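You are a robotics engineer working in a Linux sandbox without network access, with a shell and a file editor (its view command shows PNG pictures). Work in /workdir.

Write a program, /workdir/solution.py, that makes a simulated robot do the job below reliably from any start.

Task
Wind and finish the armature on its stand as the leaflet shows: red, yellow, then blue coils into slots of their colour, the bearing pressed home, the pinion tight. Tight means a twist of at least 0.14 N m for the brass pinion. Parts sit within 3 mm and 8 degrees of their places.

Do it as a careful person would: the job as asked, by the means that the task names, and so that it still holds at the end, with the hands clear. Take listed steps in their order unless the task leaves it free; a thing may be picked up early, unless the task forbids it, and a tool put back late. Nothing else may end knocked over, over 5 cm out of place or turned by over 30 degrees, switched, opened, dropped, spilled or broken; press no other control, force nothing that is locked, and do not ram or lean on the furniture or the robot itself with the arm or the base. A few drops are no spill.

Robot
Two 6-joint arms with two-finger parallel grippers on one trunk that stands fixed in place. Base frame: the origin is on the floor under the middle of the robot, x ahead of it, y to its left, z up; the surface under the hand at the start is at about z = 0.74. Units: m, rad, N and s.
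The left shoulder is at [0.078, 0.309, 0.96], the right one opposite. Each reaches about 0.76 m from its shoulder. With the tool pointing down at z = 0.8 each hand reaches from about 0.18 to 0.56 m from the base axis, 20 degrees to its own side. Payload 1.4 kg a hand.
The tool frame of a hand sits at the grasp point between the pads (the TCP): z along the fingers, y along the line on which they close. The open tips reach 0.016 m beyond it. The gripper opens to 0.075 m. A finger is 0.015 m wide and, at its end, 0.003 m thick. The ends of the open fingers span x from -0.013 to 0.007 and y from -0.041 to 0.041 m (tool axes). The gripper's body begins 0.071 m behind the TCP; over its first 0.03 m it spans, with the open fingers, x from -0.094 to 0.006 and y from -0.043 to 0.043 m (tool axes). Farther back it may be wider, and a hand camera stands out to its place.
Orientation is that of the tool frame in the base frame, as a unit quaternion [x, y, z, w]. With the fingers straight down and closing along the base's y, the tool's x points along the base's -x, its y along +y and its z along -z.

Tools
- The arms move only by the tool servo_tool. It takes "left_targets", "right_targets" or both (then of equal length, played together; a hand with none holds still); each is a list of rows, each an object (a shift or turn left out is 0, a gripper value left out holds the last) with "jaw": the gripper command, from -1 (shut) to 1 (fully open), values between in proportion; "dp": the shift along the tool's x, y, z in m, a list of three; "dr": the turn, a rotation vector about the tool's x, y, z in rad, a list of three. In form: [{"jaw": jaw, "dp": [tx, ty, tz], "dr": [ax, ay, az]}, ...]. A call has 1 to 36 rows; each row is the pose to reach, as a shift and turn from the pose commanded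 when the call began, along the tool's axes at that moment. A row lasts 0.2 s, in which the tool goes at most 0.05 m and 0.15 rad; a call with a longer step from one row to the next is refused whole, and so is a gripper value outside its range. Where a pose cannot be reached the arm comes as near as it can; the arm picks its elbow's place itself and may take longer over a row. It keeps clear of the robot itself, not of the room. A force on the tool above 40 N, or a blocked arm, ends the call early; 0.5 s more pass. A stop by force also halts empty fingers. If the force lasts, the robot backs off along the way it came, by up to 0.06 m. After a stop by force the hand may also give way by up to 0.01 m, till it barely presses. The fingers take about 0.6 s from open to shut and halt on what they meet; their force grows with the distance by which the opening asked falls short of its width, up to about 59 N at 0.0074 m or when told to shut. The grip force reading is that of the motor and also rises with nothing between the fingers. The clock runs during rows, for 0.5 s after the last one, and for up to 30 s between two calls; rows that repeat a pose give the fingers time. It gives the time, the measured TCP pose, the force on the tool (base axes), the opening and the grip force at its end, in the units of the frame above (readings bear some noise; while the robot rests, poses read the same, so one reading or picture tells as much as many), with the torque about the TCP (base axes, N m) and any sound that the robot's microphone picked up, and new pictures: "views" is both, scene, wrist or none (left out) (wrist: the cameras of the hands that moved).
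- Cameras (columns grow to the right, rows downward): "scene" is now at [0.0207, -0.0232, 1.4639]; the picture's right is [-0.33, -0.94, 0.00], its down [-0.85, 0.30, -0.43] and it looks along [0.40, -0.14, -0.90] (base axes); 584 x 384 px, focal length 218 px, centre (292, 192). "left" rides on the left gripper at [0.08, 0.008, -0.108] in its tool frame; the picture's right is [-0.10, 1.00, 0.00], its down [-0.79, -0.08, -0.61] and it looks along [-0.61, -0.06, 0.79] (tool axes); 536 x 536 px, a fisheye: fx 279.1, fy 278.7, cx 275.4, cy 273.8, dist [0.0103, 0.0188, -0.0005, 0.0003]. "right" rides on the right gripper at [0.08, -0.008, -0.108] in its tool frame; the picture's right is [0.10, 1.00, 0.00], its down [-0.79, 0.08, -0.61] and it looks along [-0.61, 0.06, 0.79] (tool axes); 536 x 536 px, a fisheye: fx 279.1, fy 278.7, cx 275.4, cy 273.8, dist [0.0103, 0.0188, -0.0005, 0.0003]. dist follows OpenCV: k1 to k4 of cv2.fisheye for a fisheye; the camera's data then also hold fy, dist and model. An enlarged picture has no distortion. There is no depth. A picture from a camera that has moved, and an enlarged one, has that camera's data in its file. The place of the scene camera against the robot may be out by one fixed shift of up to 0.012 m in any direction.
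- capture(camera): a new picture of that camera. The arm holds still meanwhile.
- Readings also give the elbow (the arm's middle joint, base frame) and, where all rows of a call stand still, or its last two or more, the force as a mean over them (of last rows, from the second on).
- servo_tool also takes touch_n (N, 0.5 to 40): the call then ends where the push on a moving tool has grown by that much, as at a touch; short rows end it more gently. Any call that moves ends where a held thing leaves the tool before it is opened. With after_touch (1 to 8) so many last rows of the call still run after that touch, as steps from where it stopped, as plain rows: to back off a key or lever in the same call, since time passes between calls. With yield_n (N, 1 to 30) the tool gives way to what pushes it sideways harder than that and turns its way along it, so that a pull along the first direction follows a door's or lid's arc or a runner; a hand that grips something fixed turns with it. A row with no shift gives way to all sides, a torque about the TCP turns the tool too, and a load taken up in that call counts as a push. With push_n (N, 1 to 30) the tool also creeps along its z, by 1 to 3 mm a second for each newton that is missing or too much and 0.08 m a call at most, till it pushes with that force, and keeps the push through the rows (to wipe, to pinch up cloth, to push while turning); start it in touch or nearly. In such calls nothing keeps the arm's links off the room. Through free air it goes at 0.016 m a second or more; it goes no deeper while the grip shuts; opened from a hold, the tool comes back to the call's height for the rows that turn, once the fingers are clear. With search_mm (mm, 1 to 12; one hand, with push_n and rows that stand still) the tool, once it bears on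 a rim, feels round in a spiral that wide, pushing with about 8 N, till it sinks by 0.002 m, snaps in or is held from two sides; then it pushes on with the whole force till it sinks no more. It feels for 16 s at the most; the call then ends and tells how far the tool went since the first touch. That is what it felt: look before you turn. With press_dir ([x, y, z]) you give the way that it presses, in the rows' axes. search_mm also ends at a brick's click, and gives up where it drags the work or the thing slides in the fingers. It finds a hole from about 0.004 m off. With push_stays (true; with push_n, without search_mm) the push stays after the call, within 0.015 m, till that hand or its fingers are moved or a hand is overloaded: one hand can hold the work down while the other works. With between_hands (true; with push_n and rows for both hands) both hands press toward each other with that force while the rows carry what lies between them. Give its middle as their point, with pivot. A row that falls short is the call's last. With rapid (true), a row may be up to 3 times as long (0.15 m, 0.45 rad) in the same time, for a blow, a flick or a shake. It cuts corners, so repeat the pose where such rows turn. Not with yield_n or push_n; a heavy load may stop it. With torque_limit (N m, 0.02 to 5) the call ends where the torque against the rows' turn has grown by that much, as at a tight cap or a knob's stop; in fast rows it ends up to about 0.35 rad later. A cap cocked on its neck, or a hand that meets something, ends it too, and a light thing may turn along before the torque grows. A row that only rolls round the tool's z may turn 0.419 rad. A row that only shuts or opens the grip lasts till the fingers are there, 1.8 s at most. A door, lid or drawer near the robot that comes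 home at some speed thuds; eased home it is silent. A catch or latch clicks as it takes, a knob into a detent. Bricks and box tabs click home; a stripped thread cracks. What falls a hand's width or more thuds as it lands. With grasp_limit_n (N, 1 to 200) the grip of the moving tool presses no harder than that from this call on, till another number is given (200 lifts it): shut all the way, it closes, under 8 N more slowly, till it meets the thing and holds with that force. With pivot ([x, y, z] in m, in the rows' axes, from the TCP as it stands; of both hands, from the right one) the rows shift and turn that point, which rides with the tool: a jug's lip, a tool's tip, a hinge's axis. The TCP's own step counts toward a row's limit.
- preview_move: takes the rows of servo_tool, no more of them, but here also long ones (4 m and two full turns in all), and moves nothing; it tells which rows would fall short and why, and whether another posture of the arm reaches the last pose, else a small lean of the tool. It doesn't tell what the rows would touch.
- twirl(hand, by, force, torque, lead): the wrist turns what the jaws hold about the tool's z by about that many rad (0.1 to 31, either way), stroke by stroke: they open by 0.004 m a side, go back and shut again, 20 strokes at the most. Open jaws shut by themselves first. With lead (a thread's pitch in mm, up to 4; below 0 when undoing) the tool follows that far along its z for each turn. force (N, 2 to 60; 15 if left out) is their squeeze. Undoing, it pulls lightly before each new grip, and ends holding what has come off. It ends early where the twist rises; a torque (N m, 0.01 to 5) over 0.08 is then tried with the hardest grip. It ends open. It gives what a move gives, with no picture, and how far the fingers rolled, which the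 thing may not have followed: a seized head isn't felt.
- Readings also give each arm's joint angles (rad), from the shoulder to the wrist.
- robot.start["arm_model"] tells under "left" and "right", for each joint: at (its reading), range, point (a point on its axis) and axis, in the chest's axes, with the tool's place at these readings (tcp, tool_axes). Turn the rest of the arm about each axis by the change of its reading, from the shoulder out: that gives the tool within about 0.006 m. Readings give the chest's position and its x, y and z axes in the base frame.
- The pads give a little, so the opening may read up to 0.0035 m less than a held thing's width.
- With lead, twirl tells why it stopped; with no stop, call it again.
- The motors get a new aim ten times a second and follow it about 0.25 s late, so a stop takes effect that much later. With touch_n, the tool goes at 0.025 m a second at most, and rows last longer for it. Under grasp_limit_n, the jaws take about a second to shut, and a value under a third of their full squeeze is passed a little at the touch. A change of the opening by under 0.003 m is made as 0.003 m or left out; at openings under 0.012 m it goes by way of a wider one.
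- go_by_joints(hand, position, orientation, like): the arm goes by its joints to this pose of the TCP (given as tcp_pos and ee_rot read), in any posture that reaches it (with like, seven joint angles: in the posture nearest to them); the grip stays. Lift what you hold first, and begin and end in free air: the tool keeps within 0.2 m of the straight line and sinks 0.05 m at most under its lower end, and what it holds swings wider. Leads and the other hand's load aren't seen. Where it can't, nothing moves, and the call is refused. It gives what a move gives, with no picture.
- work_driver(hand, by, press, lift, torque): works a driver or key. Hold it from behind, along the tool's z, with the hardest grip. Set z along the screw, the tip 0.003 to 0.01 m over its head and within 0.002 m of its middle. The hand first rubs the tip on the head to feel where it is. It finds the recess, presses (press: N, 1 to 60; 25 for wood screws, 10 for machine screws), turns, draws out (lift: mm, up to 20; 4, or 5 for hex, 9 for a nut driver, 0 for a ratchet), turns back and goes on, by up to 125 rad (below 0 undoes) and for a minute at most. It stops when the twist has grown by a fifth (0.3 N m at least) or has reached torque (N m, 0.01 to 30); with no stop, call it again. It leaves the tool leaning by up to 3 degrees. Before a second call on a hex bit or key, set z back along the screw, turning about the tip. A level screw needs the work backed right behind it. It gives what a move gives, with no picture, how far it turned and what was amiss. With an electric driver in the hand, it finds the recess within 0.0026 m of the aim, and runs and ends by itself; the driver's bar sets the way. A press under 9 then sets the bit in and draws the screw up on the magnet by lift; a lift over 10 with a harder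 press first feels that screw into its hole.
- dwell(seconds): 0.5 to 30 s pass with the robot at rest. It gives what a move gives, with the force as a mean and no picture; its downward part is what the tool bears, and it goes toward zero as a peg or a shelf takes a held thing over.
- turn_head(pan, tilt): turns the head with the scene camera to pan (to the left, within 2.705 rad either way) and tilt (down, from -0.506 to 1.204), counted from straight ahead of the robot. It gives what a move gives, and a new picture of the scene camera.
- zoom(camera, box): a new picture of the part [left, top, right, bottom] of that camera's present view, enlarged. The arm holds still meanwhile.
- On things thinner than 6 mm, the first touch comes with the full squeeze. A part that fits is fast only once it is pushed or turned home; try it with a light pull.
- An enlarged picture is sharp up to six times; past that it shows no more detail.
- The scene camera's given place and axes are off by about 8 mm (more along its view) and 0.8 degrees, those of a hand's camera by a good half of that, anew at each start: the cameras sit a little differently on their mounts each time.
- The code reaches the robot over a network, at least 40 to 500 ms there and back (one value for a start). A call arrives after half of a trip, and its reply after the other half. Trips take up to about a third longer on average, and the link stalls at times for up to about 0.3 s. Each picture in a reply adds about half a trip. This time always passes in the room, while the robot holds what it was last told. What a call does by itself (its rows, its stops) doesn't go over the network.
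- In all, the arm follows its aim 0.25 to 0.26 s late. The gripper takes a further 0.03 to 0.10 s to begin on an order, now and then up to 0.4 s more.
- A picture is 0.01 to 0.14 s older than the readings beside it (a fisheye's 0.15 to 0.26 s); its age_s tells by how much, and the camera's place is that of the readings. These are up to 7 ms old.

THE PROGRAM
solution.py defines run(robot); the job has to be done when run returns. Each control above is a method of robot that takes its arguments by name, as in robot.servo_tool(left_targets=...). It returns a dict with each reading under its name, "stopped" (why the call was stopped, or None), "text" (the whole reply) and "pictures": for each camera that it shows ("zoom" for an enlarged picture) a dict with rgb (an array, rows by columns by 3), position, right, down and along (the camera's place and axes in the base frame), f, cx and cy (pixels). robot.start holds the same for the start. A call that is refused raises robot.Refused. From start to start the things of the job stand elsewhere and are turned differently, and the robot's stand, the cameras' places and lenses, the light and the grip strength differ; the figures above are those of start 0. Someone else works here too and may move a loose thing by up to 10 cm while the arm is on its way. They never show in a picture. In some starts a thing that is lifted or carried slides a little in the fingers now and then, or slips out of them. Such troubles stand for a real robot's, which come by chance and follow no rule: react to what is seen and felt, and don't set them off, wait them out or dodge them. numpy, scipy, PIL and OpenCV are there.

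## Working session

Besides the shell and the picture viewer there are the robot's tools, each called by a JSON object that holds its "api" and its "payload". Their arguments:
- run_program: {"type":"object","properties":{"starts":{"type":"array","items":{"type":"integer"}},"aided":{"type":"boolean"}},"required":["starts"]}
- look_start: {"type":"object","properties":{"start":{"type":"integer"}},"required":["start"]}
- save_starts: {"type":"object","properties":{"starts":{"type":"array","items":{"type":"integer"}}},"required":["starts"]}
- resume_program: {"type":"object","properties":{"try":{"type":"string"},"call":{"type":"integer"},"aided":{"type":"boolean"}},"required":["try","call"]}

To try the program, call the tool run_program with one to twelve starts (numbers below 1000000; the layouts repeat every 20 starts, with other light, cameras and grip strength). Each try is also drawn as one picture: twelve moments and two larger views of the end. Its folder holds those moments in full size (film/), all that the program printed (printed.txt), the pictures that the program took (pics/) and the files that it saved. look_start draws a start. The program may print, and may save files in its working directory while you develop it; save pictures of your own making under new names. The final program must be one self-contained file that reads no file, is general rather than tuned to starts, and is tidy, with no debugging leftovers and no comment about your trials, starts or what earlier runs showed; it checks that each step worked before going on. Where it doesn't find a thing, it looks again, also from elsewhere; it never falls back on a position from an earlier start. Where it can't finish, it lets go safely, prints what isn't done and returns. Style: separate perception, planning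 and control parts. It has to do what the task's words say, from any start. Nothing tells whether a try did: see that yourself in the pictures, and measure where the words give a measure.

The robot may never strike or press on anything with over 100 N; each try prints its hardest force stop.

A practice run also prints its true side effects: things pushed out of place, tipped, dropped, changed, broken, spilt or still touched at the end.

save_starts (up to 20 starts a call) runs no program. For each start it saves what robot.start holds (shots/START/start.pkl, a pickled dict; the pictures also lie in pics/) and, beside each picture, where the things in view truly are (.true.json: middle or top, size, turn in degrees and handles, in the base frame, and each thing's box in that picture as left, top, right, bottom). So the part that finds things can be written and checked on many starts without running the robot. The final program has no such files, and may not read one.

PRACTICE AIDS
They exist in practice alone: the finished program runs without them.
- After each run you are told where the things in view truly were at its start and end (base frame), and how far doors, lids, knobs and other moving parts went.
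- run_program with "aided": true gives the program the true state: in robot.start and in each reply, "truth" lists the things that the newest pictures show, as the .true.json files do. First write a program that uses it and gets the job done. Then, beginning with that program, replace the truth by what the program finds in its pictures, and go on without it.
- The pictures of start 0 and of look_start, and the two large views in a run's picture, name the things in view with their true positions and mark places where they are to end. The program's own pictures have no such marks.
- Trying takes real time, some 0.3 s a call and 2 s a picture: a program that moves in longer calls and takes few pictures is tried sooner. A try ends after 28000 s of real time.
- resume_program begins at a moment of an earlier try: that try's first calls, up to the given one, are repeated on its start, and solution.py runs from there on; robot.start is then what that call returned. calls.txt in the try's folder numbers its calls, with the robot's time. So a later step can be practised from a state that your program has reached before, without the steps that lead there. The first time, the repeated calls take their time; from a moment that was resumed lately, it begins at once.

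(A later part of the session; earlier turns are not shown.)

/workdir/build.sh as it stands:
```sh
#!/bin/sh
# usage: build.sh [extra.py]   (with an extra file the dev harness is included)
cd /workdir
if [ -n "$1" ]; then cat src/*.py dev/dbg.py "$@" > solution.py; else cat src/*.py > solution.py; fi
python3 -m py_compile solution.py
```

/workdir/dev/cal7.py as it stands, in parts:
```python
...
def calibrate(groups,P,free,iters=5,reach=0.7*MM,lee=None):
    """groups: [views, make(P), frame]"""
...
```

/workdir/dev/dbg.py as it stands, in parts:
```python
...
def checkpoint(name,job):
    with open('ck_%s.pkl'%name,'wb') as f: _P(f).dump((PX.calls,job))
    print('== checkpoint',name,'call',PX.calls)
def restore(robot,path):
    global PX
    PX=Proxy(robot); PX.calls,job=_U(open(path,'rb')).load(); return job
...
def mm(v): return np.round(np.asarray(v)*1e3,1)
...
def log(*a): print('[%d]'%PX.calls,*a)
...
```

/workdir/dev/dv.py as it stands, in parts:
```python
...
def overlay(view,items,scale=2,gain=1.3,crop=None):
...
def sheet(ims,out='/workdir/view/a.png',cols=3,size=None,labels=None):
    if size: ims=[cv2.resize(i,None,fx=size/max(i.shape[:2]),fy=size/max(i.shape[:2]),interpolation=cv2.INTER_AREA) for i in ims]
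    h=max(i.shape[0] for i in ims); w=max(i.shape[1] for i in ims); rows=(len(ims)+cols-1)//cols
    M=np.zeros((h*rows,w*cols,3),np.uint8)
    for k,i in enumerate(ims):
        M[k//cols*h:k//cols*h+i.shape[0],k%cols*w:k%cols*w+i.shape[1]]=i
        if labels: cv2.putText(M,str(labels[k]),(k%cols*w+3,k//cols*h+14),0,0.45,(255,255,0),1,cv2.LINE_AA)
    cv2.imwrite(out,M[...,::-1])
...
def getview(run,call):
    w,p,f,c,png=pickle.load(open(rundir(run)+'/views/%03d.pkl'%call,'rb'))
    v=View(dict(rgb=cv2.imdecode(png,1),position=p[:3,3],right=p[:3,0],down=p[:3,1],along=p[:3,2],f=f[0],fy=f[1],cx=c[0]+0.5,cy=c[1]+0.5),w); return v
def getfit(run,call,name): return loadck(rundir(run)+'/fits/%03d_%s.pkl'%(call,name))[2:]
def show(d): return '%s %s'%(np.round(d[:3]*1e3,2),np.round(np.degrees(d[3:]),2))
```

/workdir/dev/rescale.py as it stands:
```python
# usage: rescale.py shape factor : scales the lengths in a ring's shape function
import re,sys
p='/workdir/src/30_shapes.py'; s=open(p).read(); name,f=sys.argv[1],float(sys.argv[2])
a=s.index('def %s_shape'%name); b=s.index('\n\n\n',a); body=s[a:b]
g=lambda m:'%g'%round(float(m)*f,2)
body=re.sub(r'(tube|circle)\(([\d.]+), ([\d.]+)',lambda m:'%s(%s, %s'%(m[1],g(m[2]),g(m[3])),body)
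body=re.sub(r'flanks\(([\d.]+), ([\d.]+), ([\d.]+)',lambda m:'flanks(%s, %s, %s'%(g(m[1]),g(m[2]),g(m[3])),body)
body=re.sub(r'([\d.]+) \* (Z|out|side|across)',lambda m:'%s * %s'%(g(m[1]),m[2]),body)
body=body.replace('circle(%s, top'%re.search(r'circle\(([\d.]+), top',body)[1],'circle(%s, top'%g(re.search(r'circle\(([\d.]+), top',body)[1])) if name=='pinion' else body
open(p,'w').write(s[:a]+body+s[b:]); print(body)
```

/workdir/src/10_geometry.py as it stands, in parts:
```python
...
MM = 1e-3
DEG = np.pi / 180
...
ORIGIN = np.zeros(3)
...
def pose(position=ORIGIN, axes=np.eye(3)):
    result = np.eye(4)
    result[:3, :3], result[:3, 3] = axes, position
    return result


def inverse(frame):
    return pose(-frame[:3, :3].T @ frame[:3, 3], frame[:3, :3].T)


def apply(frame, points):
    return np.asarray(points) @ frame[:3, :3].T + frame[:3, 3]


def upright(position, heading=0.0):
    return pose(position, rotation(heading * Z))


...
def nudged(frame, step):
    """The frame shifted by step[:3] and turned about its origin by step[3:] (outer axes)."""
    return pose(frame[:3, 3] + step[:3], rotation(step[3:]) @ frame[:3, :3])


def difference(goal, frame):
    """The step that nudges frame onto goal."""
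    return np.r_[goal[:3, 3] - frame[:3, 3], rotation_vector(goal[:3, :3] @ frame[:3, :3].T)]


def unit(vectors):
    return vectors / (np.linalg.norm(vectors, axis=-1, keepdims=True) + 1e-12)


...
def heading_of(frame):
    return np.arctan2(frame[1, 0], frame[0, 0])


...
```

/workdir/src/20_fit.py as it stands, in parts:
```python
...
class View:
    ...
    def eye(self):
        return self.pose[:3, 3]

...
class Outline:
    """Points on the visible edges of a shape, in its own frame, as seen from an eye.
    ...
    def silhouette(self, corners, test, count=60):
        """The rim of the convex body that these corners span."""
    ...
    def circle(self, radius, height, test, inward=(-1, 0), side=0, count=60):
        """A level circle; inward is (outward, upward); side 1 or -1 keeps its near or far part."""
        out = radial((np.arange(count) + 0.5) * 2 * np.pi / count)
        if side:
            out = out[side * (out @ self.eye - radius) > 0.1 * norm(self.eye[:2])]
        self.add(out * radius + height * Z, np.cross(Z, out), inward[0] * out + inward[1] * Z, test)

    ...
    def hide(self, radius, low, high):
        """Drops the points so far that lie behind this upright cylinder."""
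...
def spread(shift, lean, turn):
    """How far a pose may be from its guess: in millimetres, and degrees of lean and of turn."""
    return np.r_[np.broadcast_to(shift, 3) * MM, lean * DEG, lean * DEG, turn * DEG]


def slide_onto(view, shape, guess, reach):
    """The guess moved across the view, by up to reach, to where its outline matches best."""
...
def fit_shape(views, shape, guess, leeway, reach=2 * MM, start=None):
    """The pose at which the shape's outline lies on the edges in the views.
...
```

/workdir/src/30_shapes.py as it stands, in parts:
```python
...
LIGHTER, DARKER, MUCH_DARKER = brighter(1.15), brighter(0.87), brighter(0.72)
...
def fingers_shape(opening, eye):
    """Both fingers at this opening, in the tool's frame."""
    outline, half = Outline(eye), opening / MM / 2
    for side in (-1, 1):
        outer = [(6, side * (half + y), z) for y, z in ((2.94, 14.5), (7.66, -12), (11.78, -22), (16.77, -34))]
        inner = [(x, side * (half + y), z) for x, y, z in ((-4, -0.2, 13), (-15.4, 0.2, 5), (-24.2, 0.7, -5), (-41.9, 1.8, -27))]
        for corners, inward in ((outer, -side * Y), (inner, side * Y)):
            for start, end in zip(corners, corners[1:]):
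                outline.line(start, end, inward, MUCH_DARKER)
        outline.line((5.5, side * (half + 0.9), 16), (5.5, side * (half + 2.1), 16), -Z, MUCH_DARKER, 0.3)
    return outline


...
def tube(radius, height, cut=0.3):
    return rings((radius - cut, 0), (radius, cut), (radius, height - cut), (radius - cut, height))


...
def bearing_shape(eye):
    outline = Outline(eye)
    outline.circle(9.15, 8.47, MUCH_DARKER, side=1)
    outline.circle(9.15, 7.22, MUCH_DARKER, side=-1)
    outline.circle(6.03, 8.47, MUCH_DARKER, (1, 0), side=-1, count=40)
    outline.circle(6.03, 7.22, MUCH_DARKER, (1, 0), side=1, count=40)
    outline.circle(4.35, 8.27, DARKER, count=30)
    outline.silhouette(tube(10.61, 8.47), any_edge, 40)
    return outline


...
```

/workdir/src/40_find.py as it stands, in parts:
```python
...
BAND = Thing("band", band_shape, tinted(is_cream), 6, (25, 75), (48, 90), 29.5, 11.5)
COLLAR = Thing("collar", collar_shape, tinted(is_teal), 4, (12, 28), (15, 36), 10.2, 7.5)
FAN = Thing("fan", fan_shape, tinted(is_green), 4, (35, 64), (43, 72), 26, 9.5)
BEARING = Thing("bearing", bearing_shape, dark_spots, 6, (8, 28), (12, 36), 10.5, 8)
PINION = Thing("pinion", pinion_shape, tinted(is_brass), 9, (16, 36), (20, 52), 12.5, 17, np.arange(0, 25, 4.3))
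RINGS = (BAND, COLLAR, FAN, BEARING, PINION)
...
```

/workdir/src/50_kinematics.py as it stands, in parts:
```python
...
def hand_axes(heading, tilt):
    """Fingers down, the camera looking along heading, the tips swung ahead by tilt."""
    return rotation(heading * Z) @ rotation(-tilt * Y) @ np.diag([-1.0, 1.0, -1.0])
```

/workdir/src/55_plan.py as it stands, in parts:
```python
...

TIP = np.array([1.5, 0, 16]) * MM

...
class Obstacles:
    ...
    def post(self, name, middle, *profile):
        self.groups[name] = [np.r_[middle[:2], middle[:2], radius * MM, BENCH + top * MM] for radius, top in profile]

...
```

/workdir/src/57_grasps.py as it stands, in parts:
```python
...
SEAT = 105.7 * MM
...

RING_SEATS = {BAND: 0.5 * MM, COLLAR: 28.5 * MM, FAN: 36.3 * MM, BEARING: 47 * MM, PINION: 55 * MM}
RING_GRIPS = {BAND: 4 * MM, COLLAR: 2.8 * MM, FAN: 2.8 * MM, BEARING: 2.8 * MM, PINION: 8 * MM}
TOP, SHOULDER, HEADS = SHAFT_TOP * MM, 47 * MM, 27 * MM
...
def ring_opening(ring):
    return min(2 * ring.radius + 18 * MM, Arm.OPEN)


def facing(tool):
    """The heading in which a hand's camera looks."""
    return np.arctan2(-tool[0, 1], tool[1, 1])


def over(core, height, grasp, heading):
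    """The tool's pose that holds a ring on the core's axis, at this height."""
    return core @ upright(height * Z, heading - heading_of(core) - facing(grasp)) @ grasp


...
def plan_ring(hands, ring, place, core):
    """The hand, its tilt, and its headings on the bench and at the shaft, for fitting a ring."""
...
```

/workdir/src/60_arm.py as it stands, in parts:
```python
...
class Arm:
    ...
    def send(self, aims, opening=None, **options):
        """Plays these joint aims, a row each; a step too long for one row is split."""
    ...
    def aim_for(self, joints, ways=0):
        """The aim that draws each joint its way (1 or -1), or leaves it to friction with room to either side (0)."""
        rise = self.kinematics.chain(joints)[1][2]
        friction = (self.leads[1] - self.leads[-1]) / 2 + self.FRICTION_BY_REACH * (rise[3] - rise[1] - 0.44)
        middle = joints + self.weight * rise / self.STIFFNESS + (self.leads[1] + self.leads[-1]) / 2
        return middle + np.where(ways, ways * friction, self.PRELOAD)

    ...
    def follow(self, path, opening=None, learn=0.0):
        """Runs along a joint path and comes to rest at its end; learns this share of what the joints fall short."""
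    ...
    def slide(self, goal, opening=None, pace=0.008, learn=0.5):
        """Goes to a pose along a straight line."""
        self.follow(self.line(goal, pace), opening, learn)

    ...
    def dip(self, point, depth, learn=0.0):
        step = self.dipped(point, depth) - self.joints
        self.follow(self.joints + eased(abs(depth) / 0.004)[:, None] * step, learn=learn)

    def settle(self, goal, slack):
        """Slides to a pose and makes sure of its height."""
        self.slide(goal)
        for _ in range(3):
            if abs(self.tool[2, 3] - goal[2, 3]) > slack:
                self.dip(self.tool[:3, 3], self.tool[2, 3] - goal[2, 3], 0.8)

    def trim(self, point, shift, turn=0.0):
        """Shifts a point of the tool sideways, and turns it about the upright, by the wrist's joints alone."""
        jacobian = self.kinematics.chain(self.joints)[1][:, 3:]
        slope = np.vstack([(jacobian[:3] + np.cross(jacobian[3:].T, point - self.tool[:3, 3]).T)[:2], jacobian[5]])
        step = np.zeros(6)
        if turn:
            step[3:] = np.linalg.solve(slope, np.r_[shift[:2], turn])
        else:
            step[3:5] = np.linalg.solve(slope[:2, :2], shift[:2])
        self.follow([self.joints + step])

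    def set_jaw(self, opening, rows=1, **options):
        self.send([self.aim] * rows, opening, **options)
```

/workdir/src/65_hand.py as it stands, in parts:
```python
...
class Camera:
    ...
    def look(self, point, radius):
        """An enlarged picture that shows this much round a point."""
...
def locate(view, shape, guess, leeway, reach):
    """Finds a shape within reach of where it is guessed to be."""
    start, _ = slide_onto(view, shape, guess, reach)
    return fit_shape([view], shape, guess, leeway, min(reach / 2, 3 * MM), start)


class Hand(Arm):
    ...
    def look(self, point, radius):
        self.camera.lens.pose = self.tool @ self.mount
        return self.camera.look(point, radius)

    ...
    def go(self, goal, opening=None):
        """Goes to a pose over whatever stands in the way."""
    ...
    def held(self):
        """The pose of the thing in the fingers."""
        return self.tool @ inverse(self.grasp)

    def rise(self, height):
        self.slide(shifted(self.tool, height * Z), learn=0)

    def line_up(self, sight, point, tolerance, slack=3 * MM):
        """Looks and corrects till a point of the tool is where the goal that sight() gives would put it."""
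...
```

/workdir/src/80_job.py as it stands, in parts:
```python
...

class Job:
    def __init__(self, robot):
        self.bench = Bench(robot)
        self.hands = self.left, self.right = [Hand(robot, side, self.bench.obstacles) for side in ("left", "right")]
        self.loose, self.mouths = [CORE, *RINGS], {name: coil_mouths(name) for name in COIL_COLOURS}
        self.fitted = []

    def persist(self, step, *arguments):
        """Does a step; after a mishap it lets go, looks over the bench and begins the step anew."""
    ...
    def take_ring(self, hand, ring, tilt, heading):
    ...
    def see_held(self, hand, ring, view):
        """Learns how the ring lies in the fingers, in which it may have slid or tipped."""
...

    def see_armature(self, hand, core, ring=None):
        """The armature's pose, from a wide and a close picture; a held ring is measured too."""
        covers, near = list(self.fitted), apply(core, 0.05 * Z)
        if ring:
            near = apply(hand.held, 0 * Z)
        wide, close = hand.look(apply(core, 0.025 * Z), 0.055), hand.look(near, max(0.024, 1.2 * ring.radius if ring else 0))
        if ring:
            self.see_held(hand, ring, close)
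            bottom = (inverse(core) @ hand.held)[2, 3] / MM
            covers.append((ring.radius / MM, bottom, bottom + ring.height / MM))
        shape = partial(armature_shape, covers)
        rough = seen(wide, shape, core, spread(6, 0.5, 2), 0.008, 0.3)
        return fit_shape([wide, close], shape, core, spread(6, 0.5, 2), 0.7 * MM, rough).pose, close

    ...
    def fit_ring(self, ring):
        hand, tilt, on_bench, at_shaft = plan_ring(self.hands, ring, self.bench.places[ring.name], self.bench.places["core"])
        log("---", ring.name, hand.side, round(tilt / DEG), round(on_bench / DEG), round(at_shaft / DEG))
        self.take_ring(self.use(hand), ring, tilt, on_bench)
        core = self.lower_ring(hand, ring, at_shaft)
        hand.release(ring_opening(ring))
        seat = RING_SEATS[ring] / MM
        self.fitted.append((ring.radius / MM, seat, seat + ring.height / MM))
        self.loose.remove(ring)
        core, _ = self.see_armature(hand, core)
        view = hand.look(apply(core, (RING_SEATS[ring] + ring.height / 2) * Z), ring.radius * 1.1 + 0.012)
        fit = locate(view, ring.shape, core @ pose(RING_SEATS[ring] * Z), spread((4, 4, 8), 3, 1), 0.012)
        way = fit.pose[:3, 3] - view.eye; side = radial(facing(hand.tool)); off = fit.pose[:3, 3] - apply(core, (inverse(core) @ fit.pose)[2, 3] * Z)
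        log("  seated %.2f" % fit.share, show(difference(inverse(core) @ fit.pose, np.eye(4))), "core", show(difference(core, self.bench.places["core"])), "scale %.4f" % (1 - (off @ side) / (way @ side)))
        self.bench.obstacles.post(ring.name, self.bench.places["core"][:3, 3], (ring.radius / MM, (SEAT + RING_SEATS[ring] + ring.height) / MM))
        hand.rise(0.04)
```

View /workdir/view/a.png

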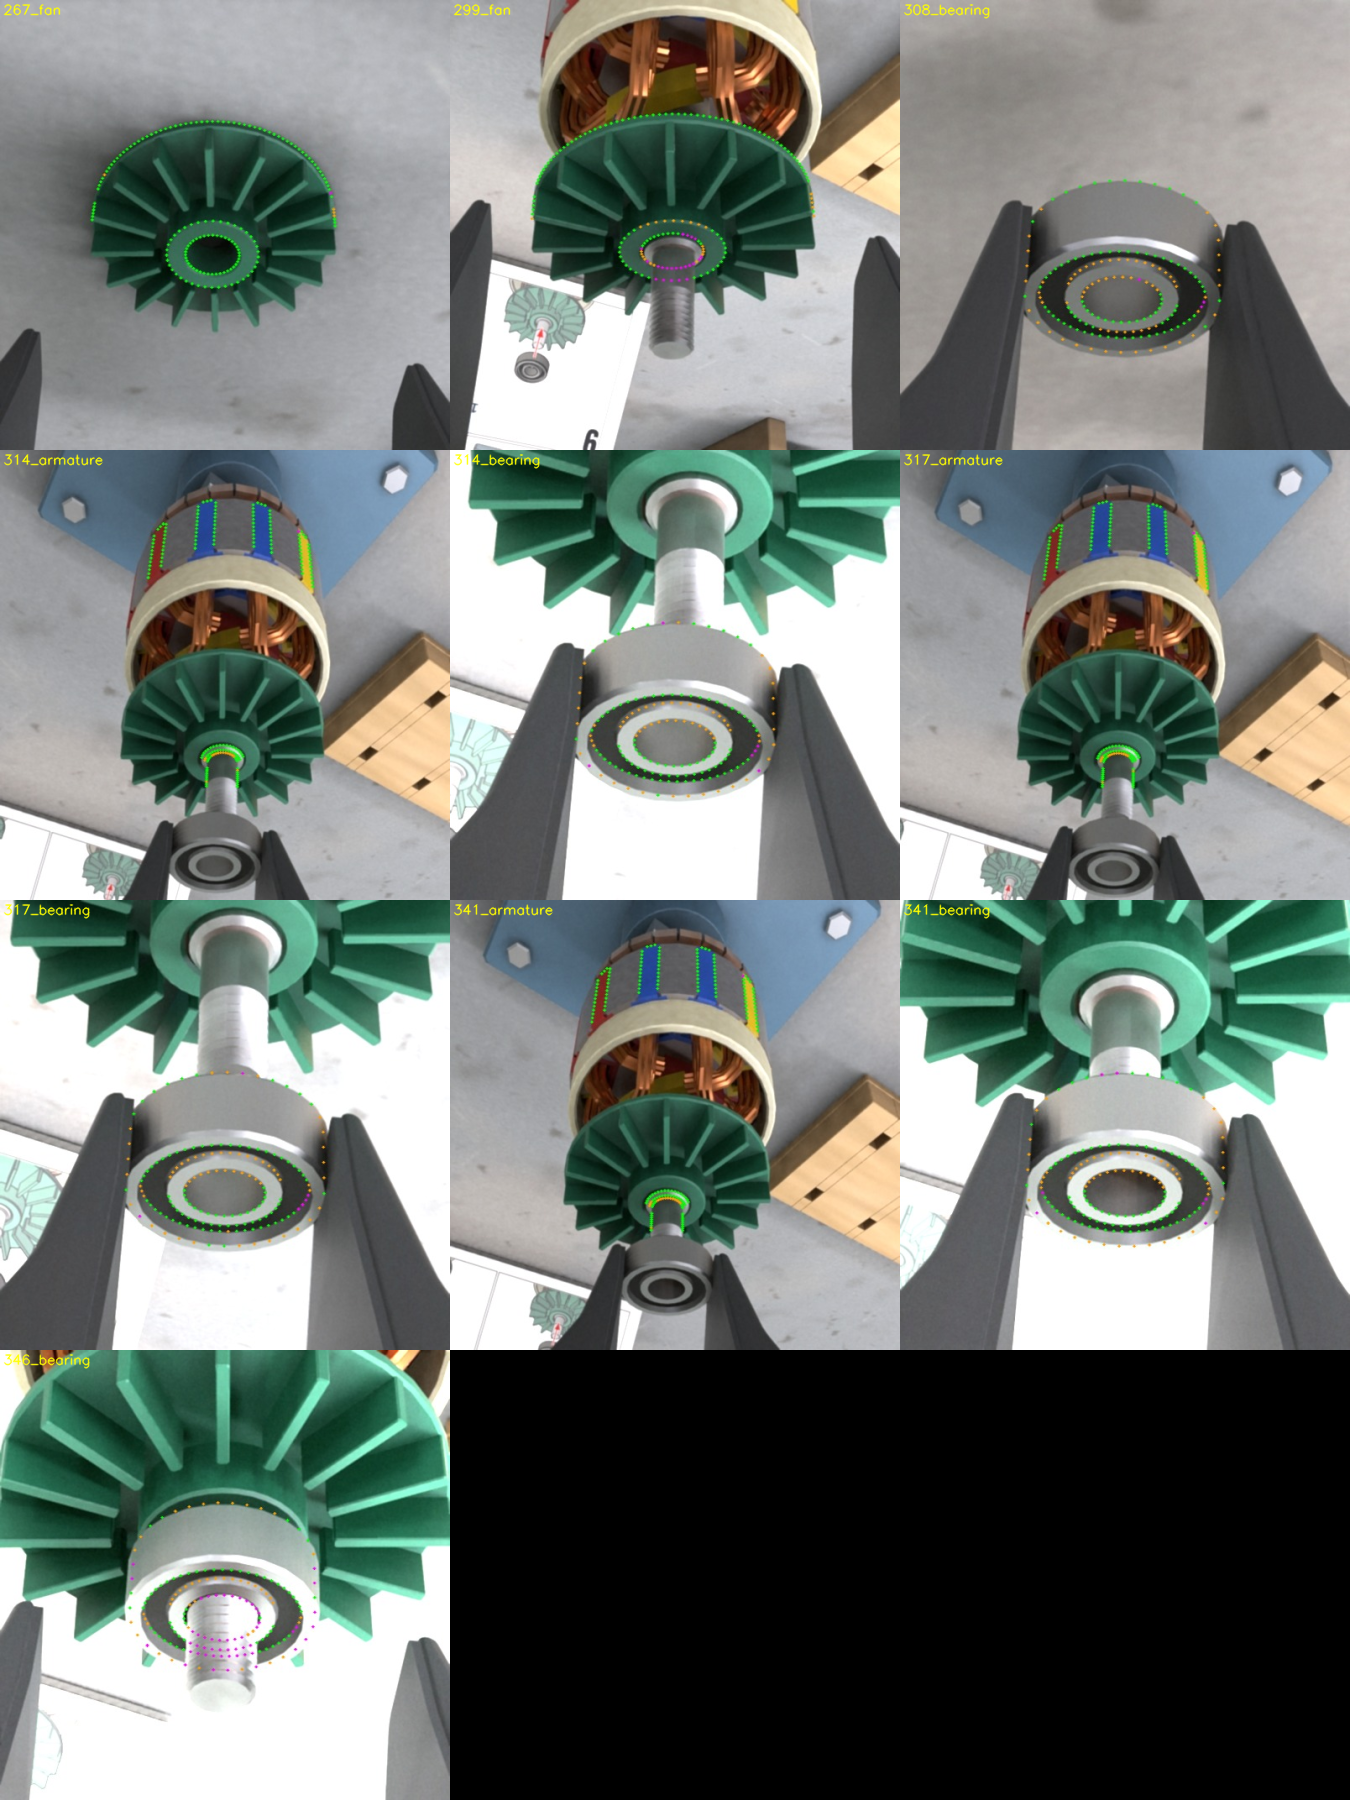

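```bash
cd /workdir && cat > dev/cal8.py <<'E'
import sys; sys.argv=sys.argv[:1]
exec(open('/workdir/dev/cal7.py').read())
def bearing(P):
    def shape(eye):
        o=Outline(eye)
        o.circle(9.1,P['h'],MUCH_DARKER,side=1); o.circle(P['r1'],P['z1'],MUCH_DARKER,side=-1)
        o.circle(P['r2'],P['z2'],MUCH_DARKER,(1,0),side=-1,count=40); o.circle(P['r3'],P['z3'],MUCH_DARKER,(1,0),side=1,count=40)
        o.circle(P['rb'],P['zb'],DARKER,count=30); o.silhouette(tube(P['R'],P['H'],0.55),any_edge,60); return o
    return shape
G=[[[getview('030',c)],bearing,getfit('030',c,'bearing')[-1]] for c in (302,304,308,311,314,317,320,323,341)]+[[[getview('028',c)],bearing,getfit('028',c,'bearing')[-1]] for c in (249,251,253)]
P=dict(h=8.4,r1=9.1,z1=7.2,r2=6,z2=8.4,r3=6,z3=7.2,rb=4.3,zb=8.2,R=10.6,H=8.4)
for g in G: g[2]=nudged(g[2],np.r_[0,0,0,difference(upright(ORIGIN,heading_of(g[2])),g[2])[3:]])
calibrate(G,P,list(P),iters=8,reach=1*MM,lee=spread(20,0.3,1))
sheet([overlay(g[0][0],[(bearing(P),g[2])],2,1.0,25) for g in (G[1],G[2],G[4],G[8])],cols=2,size=600)
E
python3 dev/cal8.py
```

```text
{'h': '8.84+-0.01', 'r1': '8.74+-0.01', 'z1': '7.37+-0.01', 'r2': '6.04+-0.01', 'z2': '8.22+-0.01', 'r3': '6.30+-0.01', 'z3': '7.41+-0.01', 'rb': '4.31+-0.00', 'zb': '8.24+-0.01', 'R': '10.23+-0.01', 'H': '8.35+-0.01'}
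[ 399.473 -444.896  738.319] [0.54  0.676] [0.83]
[ 399.558 -444.784  737.914] [0.289 0.724] [0.82]
[ 401.573 -447.132  768.641] [-0.429  0.48 ] [0.88]
[ 448.11  -103.213  927.915] [ 0.057 -1.   ] [0.85]
[ 450.242 -106.841  919.963] [-0.515 -0.528] [0.83]
[ 451.103 -105.465  920.194] [-0.719 -0.794] [0.84]
[ 450.976 -105.437  920.312] [-0.69  -0.794] [0.84]
[ 451.043 -104.898  920.545] [-0.737 -0.815] [0.82]
[ 449.691 -105.703  911.691] [ 0.475 -0.297] [0.83]
[ 398.639 -444.396  739.569] [1.029 0.254] [0.69]
[ 399.178 -444.664  738.67 ] [0.755 0.512] [0.8]
[ 399.536 -444.7    738.101] [0.313 0.755] [0.84]
```

View /workdir/view/a.png

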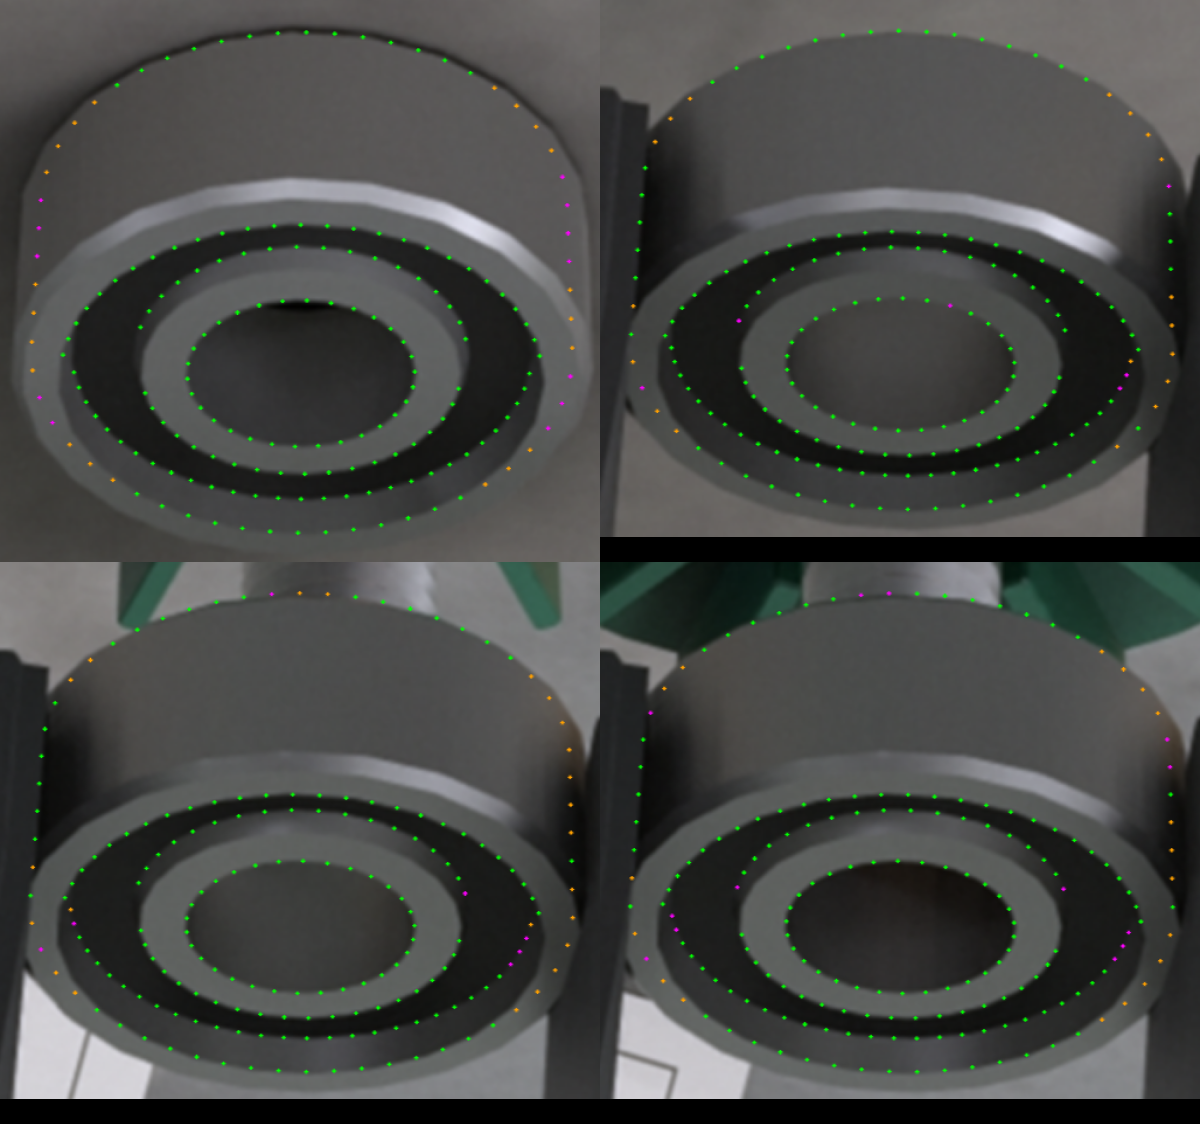

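```bash
cd /workdir && sed -i 's/^P=dict.*/P=dict(h=8.6,r1=8.8,z1=7.2,r2=6,z2=8.1,r3=6.3,z3=7.2,rb=4.3,zb=8.1,R=11.05,H=8.6)/; s/reach=1\*MM/reach=0.5*MM/' dev/cal8.py && sed -i 's/^for g in G: g\[2\]=.*/for g in G: g[2]=upright(g[2][:3,3],0)/' dev/cal8.py && python3 dev/cal8.py
```

```text
{'h': '8.15+-0.01', 'r1': '8.68+-0.01', 'z1': '6.68+-0.01', 'r2': '6.03+-0.01', 'z2': '7.49+-0.01', 'r3': '6.31+-0.01', 'z3': '6.71+-0.01', 'rb': '4.30+-0.00', 'zb': '7.52+-0.01', 'R': '10.86+-0.01', 'H': '8.17+-0.01'}
[ 399.428 -444.859  739.138] [0.347 0.676] [0.89]
[ 399.106 -444.636  739.03 ] [0.374 0.691] [0.93]
[ 400.893 -446.924  769.831] [-0.219  0.446] [0.89]
[ 447.603 -103.565  929.046] [ 0.151 -0.869] [0.88]
[ 449.87  -107.096  920.978] [-0.485 -0.409] [0.89]
[ 450.716 -105.732  921.218] [-0.671 -0.694] [0.85]
[ 450.691 -105.645  921.258] [-0.682 -0.706] [0.85]
[ 450.686 -105.152  921.545] [-0.697 -0.709] [0.85]
[ 449.24  -106.019  912.793] [ 0.55  -0.148] [0.85]
[ 399.197 -444.58   739.568] [0.48  0.543] [0.86]
[ 399.34  -444.707  739.296] [0.362 0.657] [0.91]
[ 399.112 -444.556  739.209] [0.39  0.747] [0.91]
```

View /workdir/view/a.png

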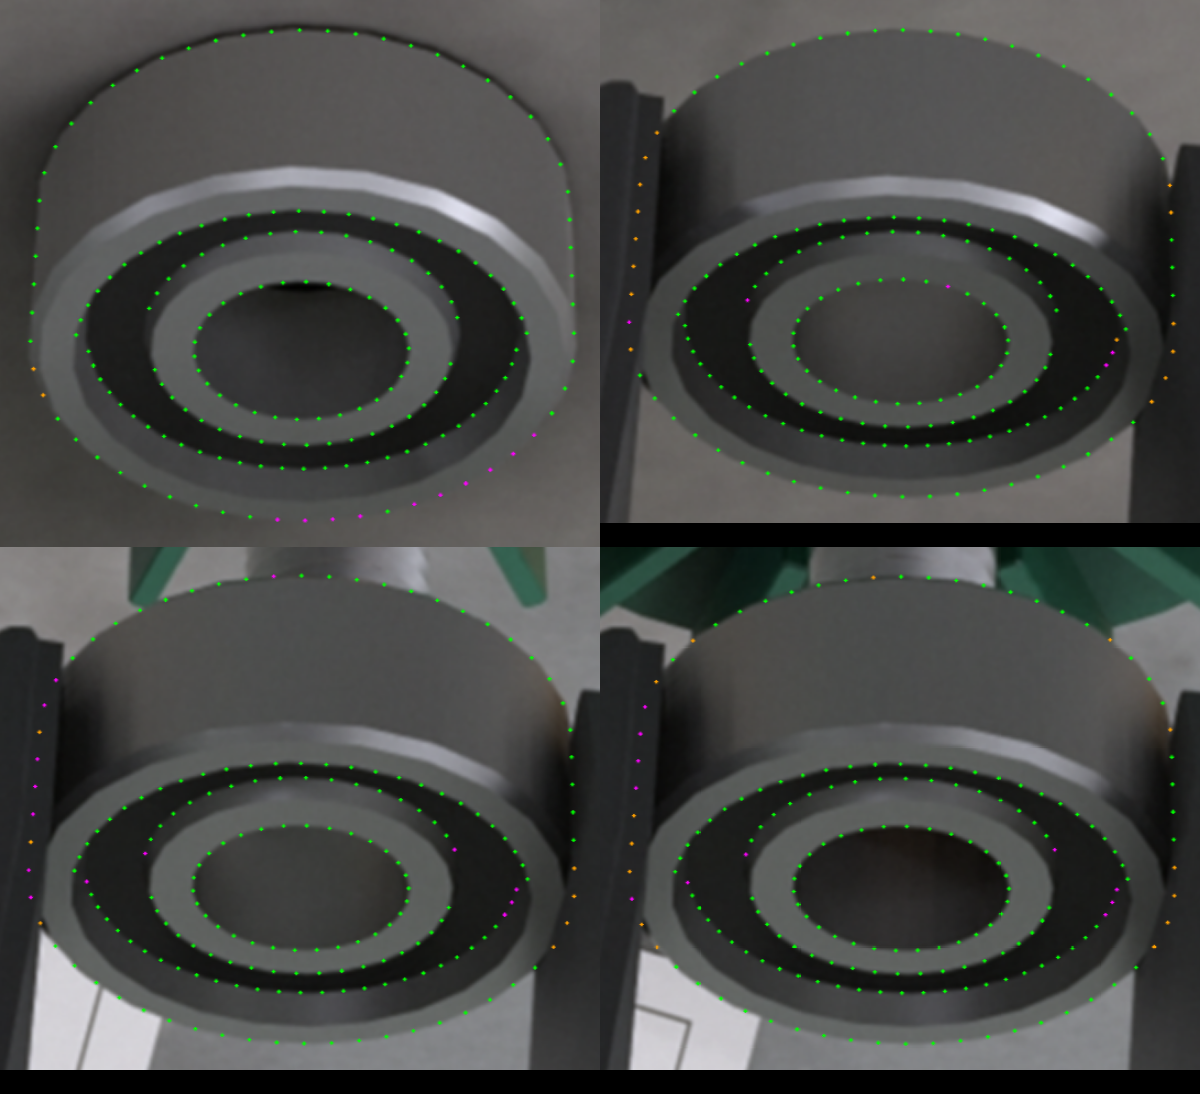

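```bash
cd /workdir && python3 - <<'E'
p='src/30_shapes.py'; s=open(p).read()
a=s.index("    outline.circle(9.15, 8.47"); b=s.index("    return outline",a)
s=s[:a]+'''    outline.circle(9.1, 8.15, MUCH_DARKER, side=1)
    outline.circle(8.68, 6.68, MUCH_DARKER, side=-1)
    outline.circle(6.03, 7.49, MUCH_DARKER, (1, 0), side=-1, count=40)
    outline.circle(6.31, 6.71, MUCH_DARKER, (1, 0), side=1, count=40)
    outline.circle(4.3, 7.52, DARKER, count=30)
    outline.silhouette(tube(10.86, 8.17, 0.55), any_edge, 50)
'''+s[b:]
s+='''def on_shaft(shape, eye):
    """A ring's shape, less what the shaft through it hides."""
    outline = shape(eye)
    outline.hide(4.4, 0, 40)
    return outline


'''
open(p,'w').write(s)
E
cat > /tmp/t.py <<'E'
exec(open('/workdir/dev/dv.py').read())
ims=[]
for run,c,ring,cov in (('027',231,BAND,[(29.5,0,11.5)]),('030',262,COLLAR,[(29.5,0,11.5),(10.5,28.5,36.2)]),('030',297,FAN,[(29.5,0,11.5),(26.5,36,45.5)]),('030',344,BEARING,[(29.5,0,11.5),(26.5,36,45.5),(11,48,56.2)])):
    vs=[getview(run,c),getview(run,c+1)]; v=getview(run,c+1 if ring is BAND else c+2)
    core=getfit(run,c+(ring is not BAND),'armature')[-1]; core=fit_shape(vs,partial(armature_shape,cov),core,spread(6,0.5,2),0.7*MM).pose
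    p=getfit(run,c+1 if ring is BAND else c+2,ring.name)[-1]
    for lean in (3,0.1):
        f=fit_shape([v],partial(on_shaft,ring.shape),pose(p[:3,3],core[:3,:3]),spread(4,lean,1),1*MM)
        way=f.pose[:3,3]-v.eye; side=unit(way*(1,1,0)); z=(inverse(core)@f.pose)[2,3]; off=f.pose[:3,3]-apply(core,z*Z); k=1-(off@side)/(way@side)
        print(ring.name,'%.2f'%f.share,show(difference(inverse(core)@f.pose,np.eye(4))),'scale %.4f'%k,'z %.2f'%(apply(inverse(core),v.eye+k*way)[2]*1e3),np.degrees(core[:2,2]))
    ims.append(overlay(v,[(partial(on_shaft,ring.shape),f.pose)],2,1.0,25))
sheet(ims,cols=2,size=550)
E
python3 /tmp/t.py
```

```text
band 0.71 [-0.71 -0.05  2.02] [ 0.48 -0.64 -0.03] scale 1.0054 z 1.51 [0.415 0.025]
band 0.65 [-1.08 -0.3   2.21] [ 0.12 -0.15 -0.05] scale 1.0093 z 1.33 [0.415 0.025]
collar 0.52 [-1.06 -0.48 29.53] [-0.98 -1.33 -0.09] scale 1.0102 z 28.54 [0.413 0.005]
collar 0.41 [-0.96 -0.21 29.2 ] [-0.01 -0.02  0.  ] scale 1.0081 z 28.40 [0.413 0.005]
fan 0.76 [-1.08 -1.25 37.12] [-1.49 -0.36  0.  ] scale 1.0134 z 35.90 [ 0.227 -0.06 ]
fan 0.77 [-0.87 -0.76 36.82] [-0.08 -0.01  0.  ] scale 1.0097 z 35.94 [ 0.227 -0.06 ]
bearing 0.95 [-1.14 -0.9  49.34] [ 0.19 -0.31  0.02] scale 1.0121 z 48.14 [ 0.263 -0.104]
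bearing 0.95 [-1.32 -1.02 49.47] [ 0.03 -0.06  0.07] scale 1.0139 z 48.09 [ 0.263 -0.104]
```

View /workdir/view/a.png

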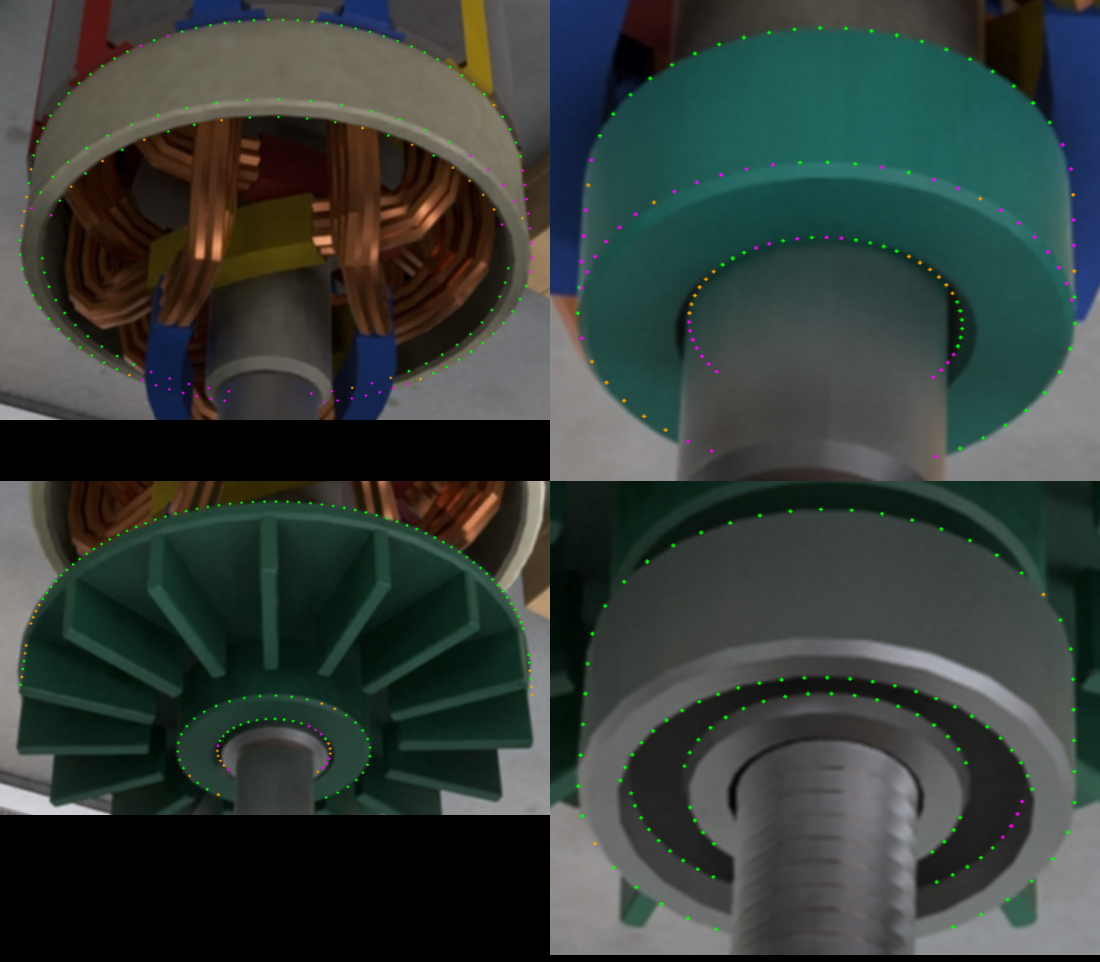

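```bash
cd /workdir && python3 dev/rescale.py band 1.005 >/dev/null; python3 dev/rescale.py collar 1.009 >/dev/null; python3 dev/rescale.py fan 1.01 >/dev/null; python3 dev/rescale.py bearing 1.012 >/dev/null; python3 dev/rescale.py pinion 1.005 > /dev/null
python3 - <<'E'
p='/workdir/src/60_arm.py'; s=open(p).read()
s=s.replace('''    def settle(''','''    def push(self, force):
        """Bears down on what the tool touches, through the shoulder; the other joints are braced to stand still."""
        aims = []
        for share in (0.15, 0.3, 0.45, 0.6, 0.75, 0.9, 1, 1, 1, 1, 0.75, 0.5, 0.25, 0):
            self.weight = -share * force
            aims.append(self.aim_for(self.joints, np.eye(6)[1]))
        self.send(aims)
        self.send([self.aim_for(self.joints)] * 2)

    def settle(''')
s=s.replace("self.follow([self.joints + step])","self.follow([self.joints + step], learn=0.6)")
open(p,'w').write(s)
p='/workdir/src/40_find.py'; s=open(p).read()
s=s.replace("(12, 36), 10.5, 8)","(12, 36), 10.7, 8.3)").replace("(15, 36), 10.2, 7.5)","(15, 36), 10.4, 7.6)").replace("(43, 72), 26, 9.5)","(43, 72), 26.7, 9.5)").replace("(20, 52), 12.5, 17,","(20, 52), 12.8, 17.5,")
open(p,'w').write(s)
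p='/workdir/src/57_grasps.py'; s=open(p).read()
s=s.replace("{BAND: 0.5 * MM, COLLAR: 28.5 * MM, FAN: 36.3 * MM","{BAND: 1.2 * MM, COLLAR: 28.5 * MM, FAN: 36 * MM")
open(p,'w').write(s)
p='/workdir/src/80_job.py'; s=open(p).read()
a=s.index("        seat = RING_SEATS[ring] / MM")
s=s[:a]+'''        self.loose.remove(ring)
        self.bench.obstacles.post(ring.name, self.bench.places["core"][:3, 3], (ring.radius / MM, (SEAT + RING_SEATS[ring] + ring.height) / MM))
        core, frame = self.see_on_shaft(hand, core, ring, RING_SEATS[ring])
        if ring is BEARING:
            for force in (8, 14, 20, 26):
                self.press(hand, core, frame, ring, 12.5 * MM, force)
                core, frame = self.see_on_shaft(hand, core, ring, RING_SEATS[ring])
        self.fitted.append(cover(ring, RING_SEATS[ring]))
        hand.rise(0.04)

    def see_on_shaft(self, hand, core, ring, height):
        """The poses of the armature and of a ring on its shaft, at about this height."""
        core, close = self.see_armature(hand, core, ring, height)
        shape, guess = partial(on_shaft, ring.shape), core @ pose(height * Z)
        starts = [slide_onto(close, shape, guess @ upright(rise * Z, turn), 0.002) for rise in np.arange(-4, 13, 2) * MM for turn in ring.headings]
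        start = max(starts, key=lambda match: match[1])[0]
        fit = locate(close, shape, start, spread((3, 3, 3), 0.5, 5), 0.002)
        way = fit.pose[:3, 3] - close.eye; side = unit(way * (1, 1, 0)); off = fit.pose[:3, 3] - apply(core, (inverse(core) @ fit.pose)[2, 3] * Z); k = 1 - (off @ side) / (way @ side)
        frame = pose(close.eye + k * way, fit.pose[:3, :3])
        log("  seated %.2f" % fit.share, "z %.2f" % ((inverse(core) @ frame)[2, 3] / MM), "turn %.1f" % (heading_of(inverse(core) @ frame) / DEG), "core", show(difference(core, self.bench.places["core"])), "scale %.4f" % k)
        return core, frame

    def press(self, hand, core, frame, ring, opening, force):
        """Presses on a ring from above with the fingertips' corners, one at each side of the shaft."""
        axes, top = hand_axes(facing(hand.tool), 10 * DEG), apply(frame, ring.height * Z)
        goal = pose(top + 3.5 * MM * Z - axes @ CORNER, axes)
        hand.settle(goal, 1.2 * MM)
        hand.line_up(lambda: goal, lambda: CORNER, 0.8 * MM)
        hand.set_jaw(opening, 3)
        corner = apply(hand.tool, CORNER)
        hand.dip(corner, corner[2] - top[2] + 3 * MM)
        log("  touch", mm(apply(hand.tool, CORNER) - top), hand.force)
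        hand.push(force)
        log("  pushed", force, mm(apply(hand.tool, CORNER) - top), hand.force)
        hand.dip(corner, -4 * MM)
        hand.set_jaw(ring_opening(ring), 3)
'''
s=s.replace('''    def see_armature(self, hand, core, ring=None):
        """The armature's pose, from a wide and a close picture; a held ring is measured too."""
        covers, near = list(self.fitted), apply(core, 0.05 * Z)
        if ring:
            near = apply(hand.held, 0 * Z)
        wide, close = hand.look(apply(core, 0.025 * Z), 0.055), hand.look(near, max(0.024, 1.2 * ring.radius if ring else 0))
        if ring:
            self.see_held(hand, ring, close)
            bottom = (inverse(core) @ hand.held)[2, 3] / MM
            covers.append((ring.radius / MM, bottom, bottom + ring.height / MM))
        shape = partial(armature_shape, covers)
''','''    def see_armature(self, hand, core, ring, height=None):
        """The armature's pose and a close picture of the ring at this height on it, or else in the fingers."""
        near = hand.held[:3, 3] if height is None else apply(core, (height + ring.height / 2) * Z)
        wide, close = hand.look(apply(core, 0.025 * Z), 0.055), hand.look(near, max(0.024, 1.25 * ring.radius))
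        if height is None:
            self.see_held(hand, ring, close)
            height = (inverse(core) @ hand.held)[2, 3]
        shape = partial(armature_shape, self.fitted + [cover(ring, height)])
''')
s=s.replace('''class Job:''','''def cover(ring, height):
    """The cylinder, in millimetres, that a ring at this height hides."""
    return ring.radius / MM, height / MM, (height + ring.height) / MM


class Job:''')
open(p,'w').write(s)
p='/workdir/src/55_plan.py'; s=open(p).read()
s=s.replace("TIP = np.array([1.5, 0, 16]) * MM","TIP, CORNER = np.array([(1.5, 0, 16), (5.5, 0, 16)]) * MM")
open(p,'w').write(s)
E
cat > dev/e20.py <<'E'
def run(robot):
    j=restore(robot,'/workdir/runs/027_start0/ck_band.pkl'); b=j.bench
    for ring in RINGS[1:4]:
        j.fit_ring(ring); checkpoint(ring.name,j)
    ring=PINION
    hand,tilt,h0,h1=plan_ring(j.hands,ring,b.places[ring.name],b.places['core'])
    j.take_ring(hand,ring,tilt,h0); checkpoint('pinion_held',j)
    core=b.places['core']
    hand.go(over(core,0.082,hand.grasp,h1)); core,_=j.see_armature(hand,core,ring)
    hand.slide(over(core,TOP+0.0045,hand.grasp,facing(hand.tool))); core,_=j.see_armature(hand,core,ring); checkpoint('pinion_over',j)
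E
./build.sh dev/e20.py
```

```text
(no output)
```

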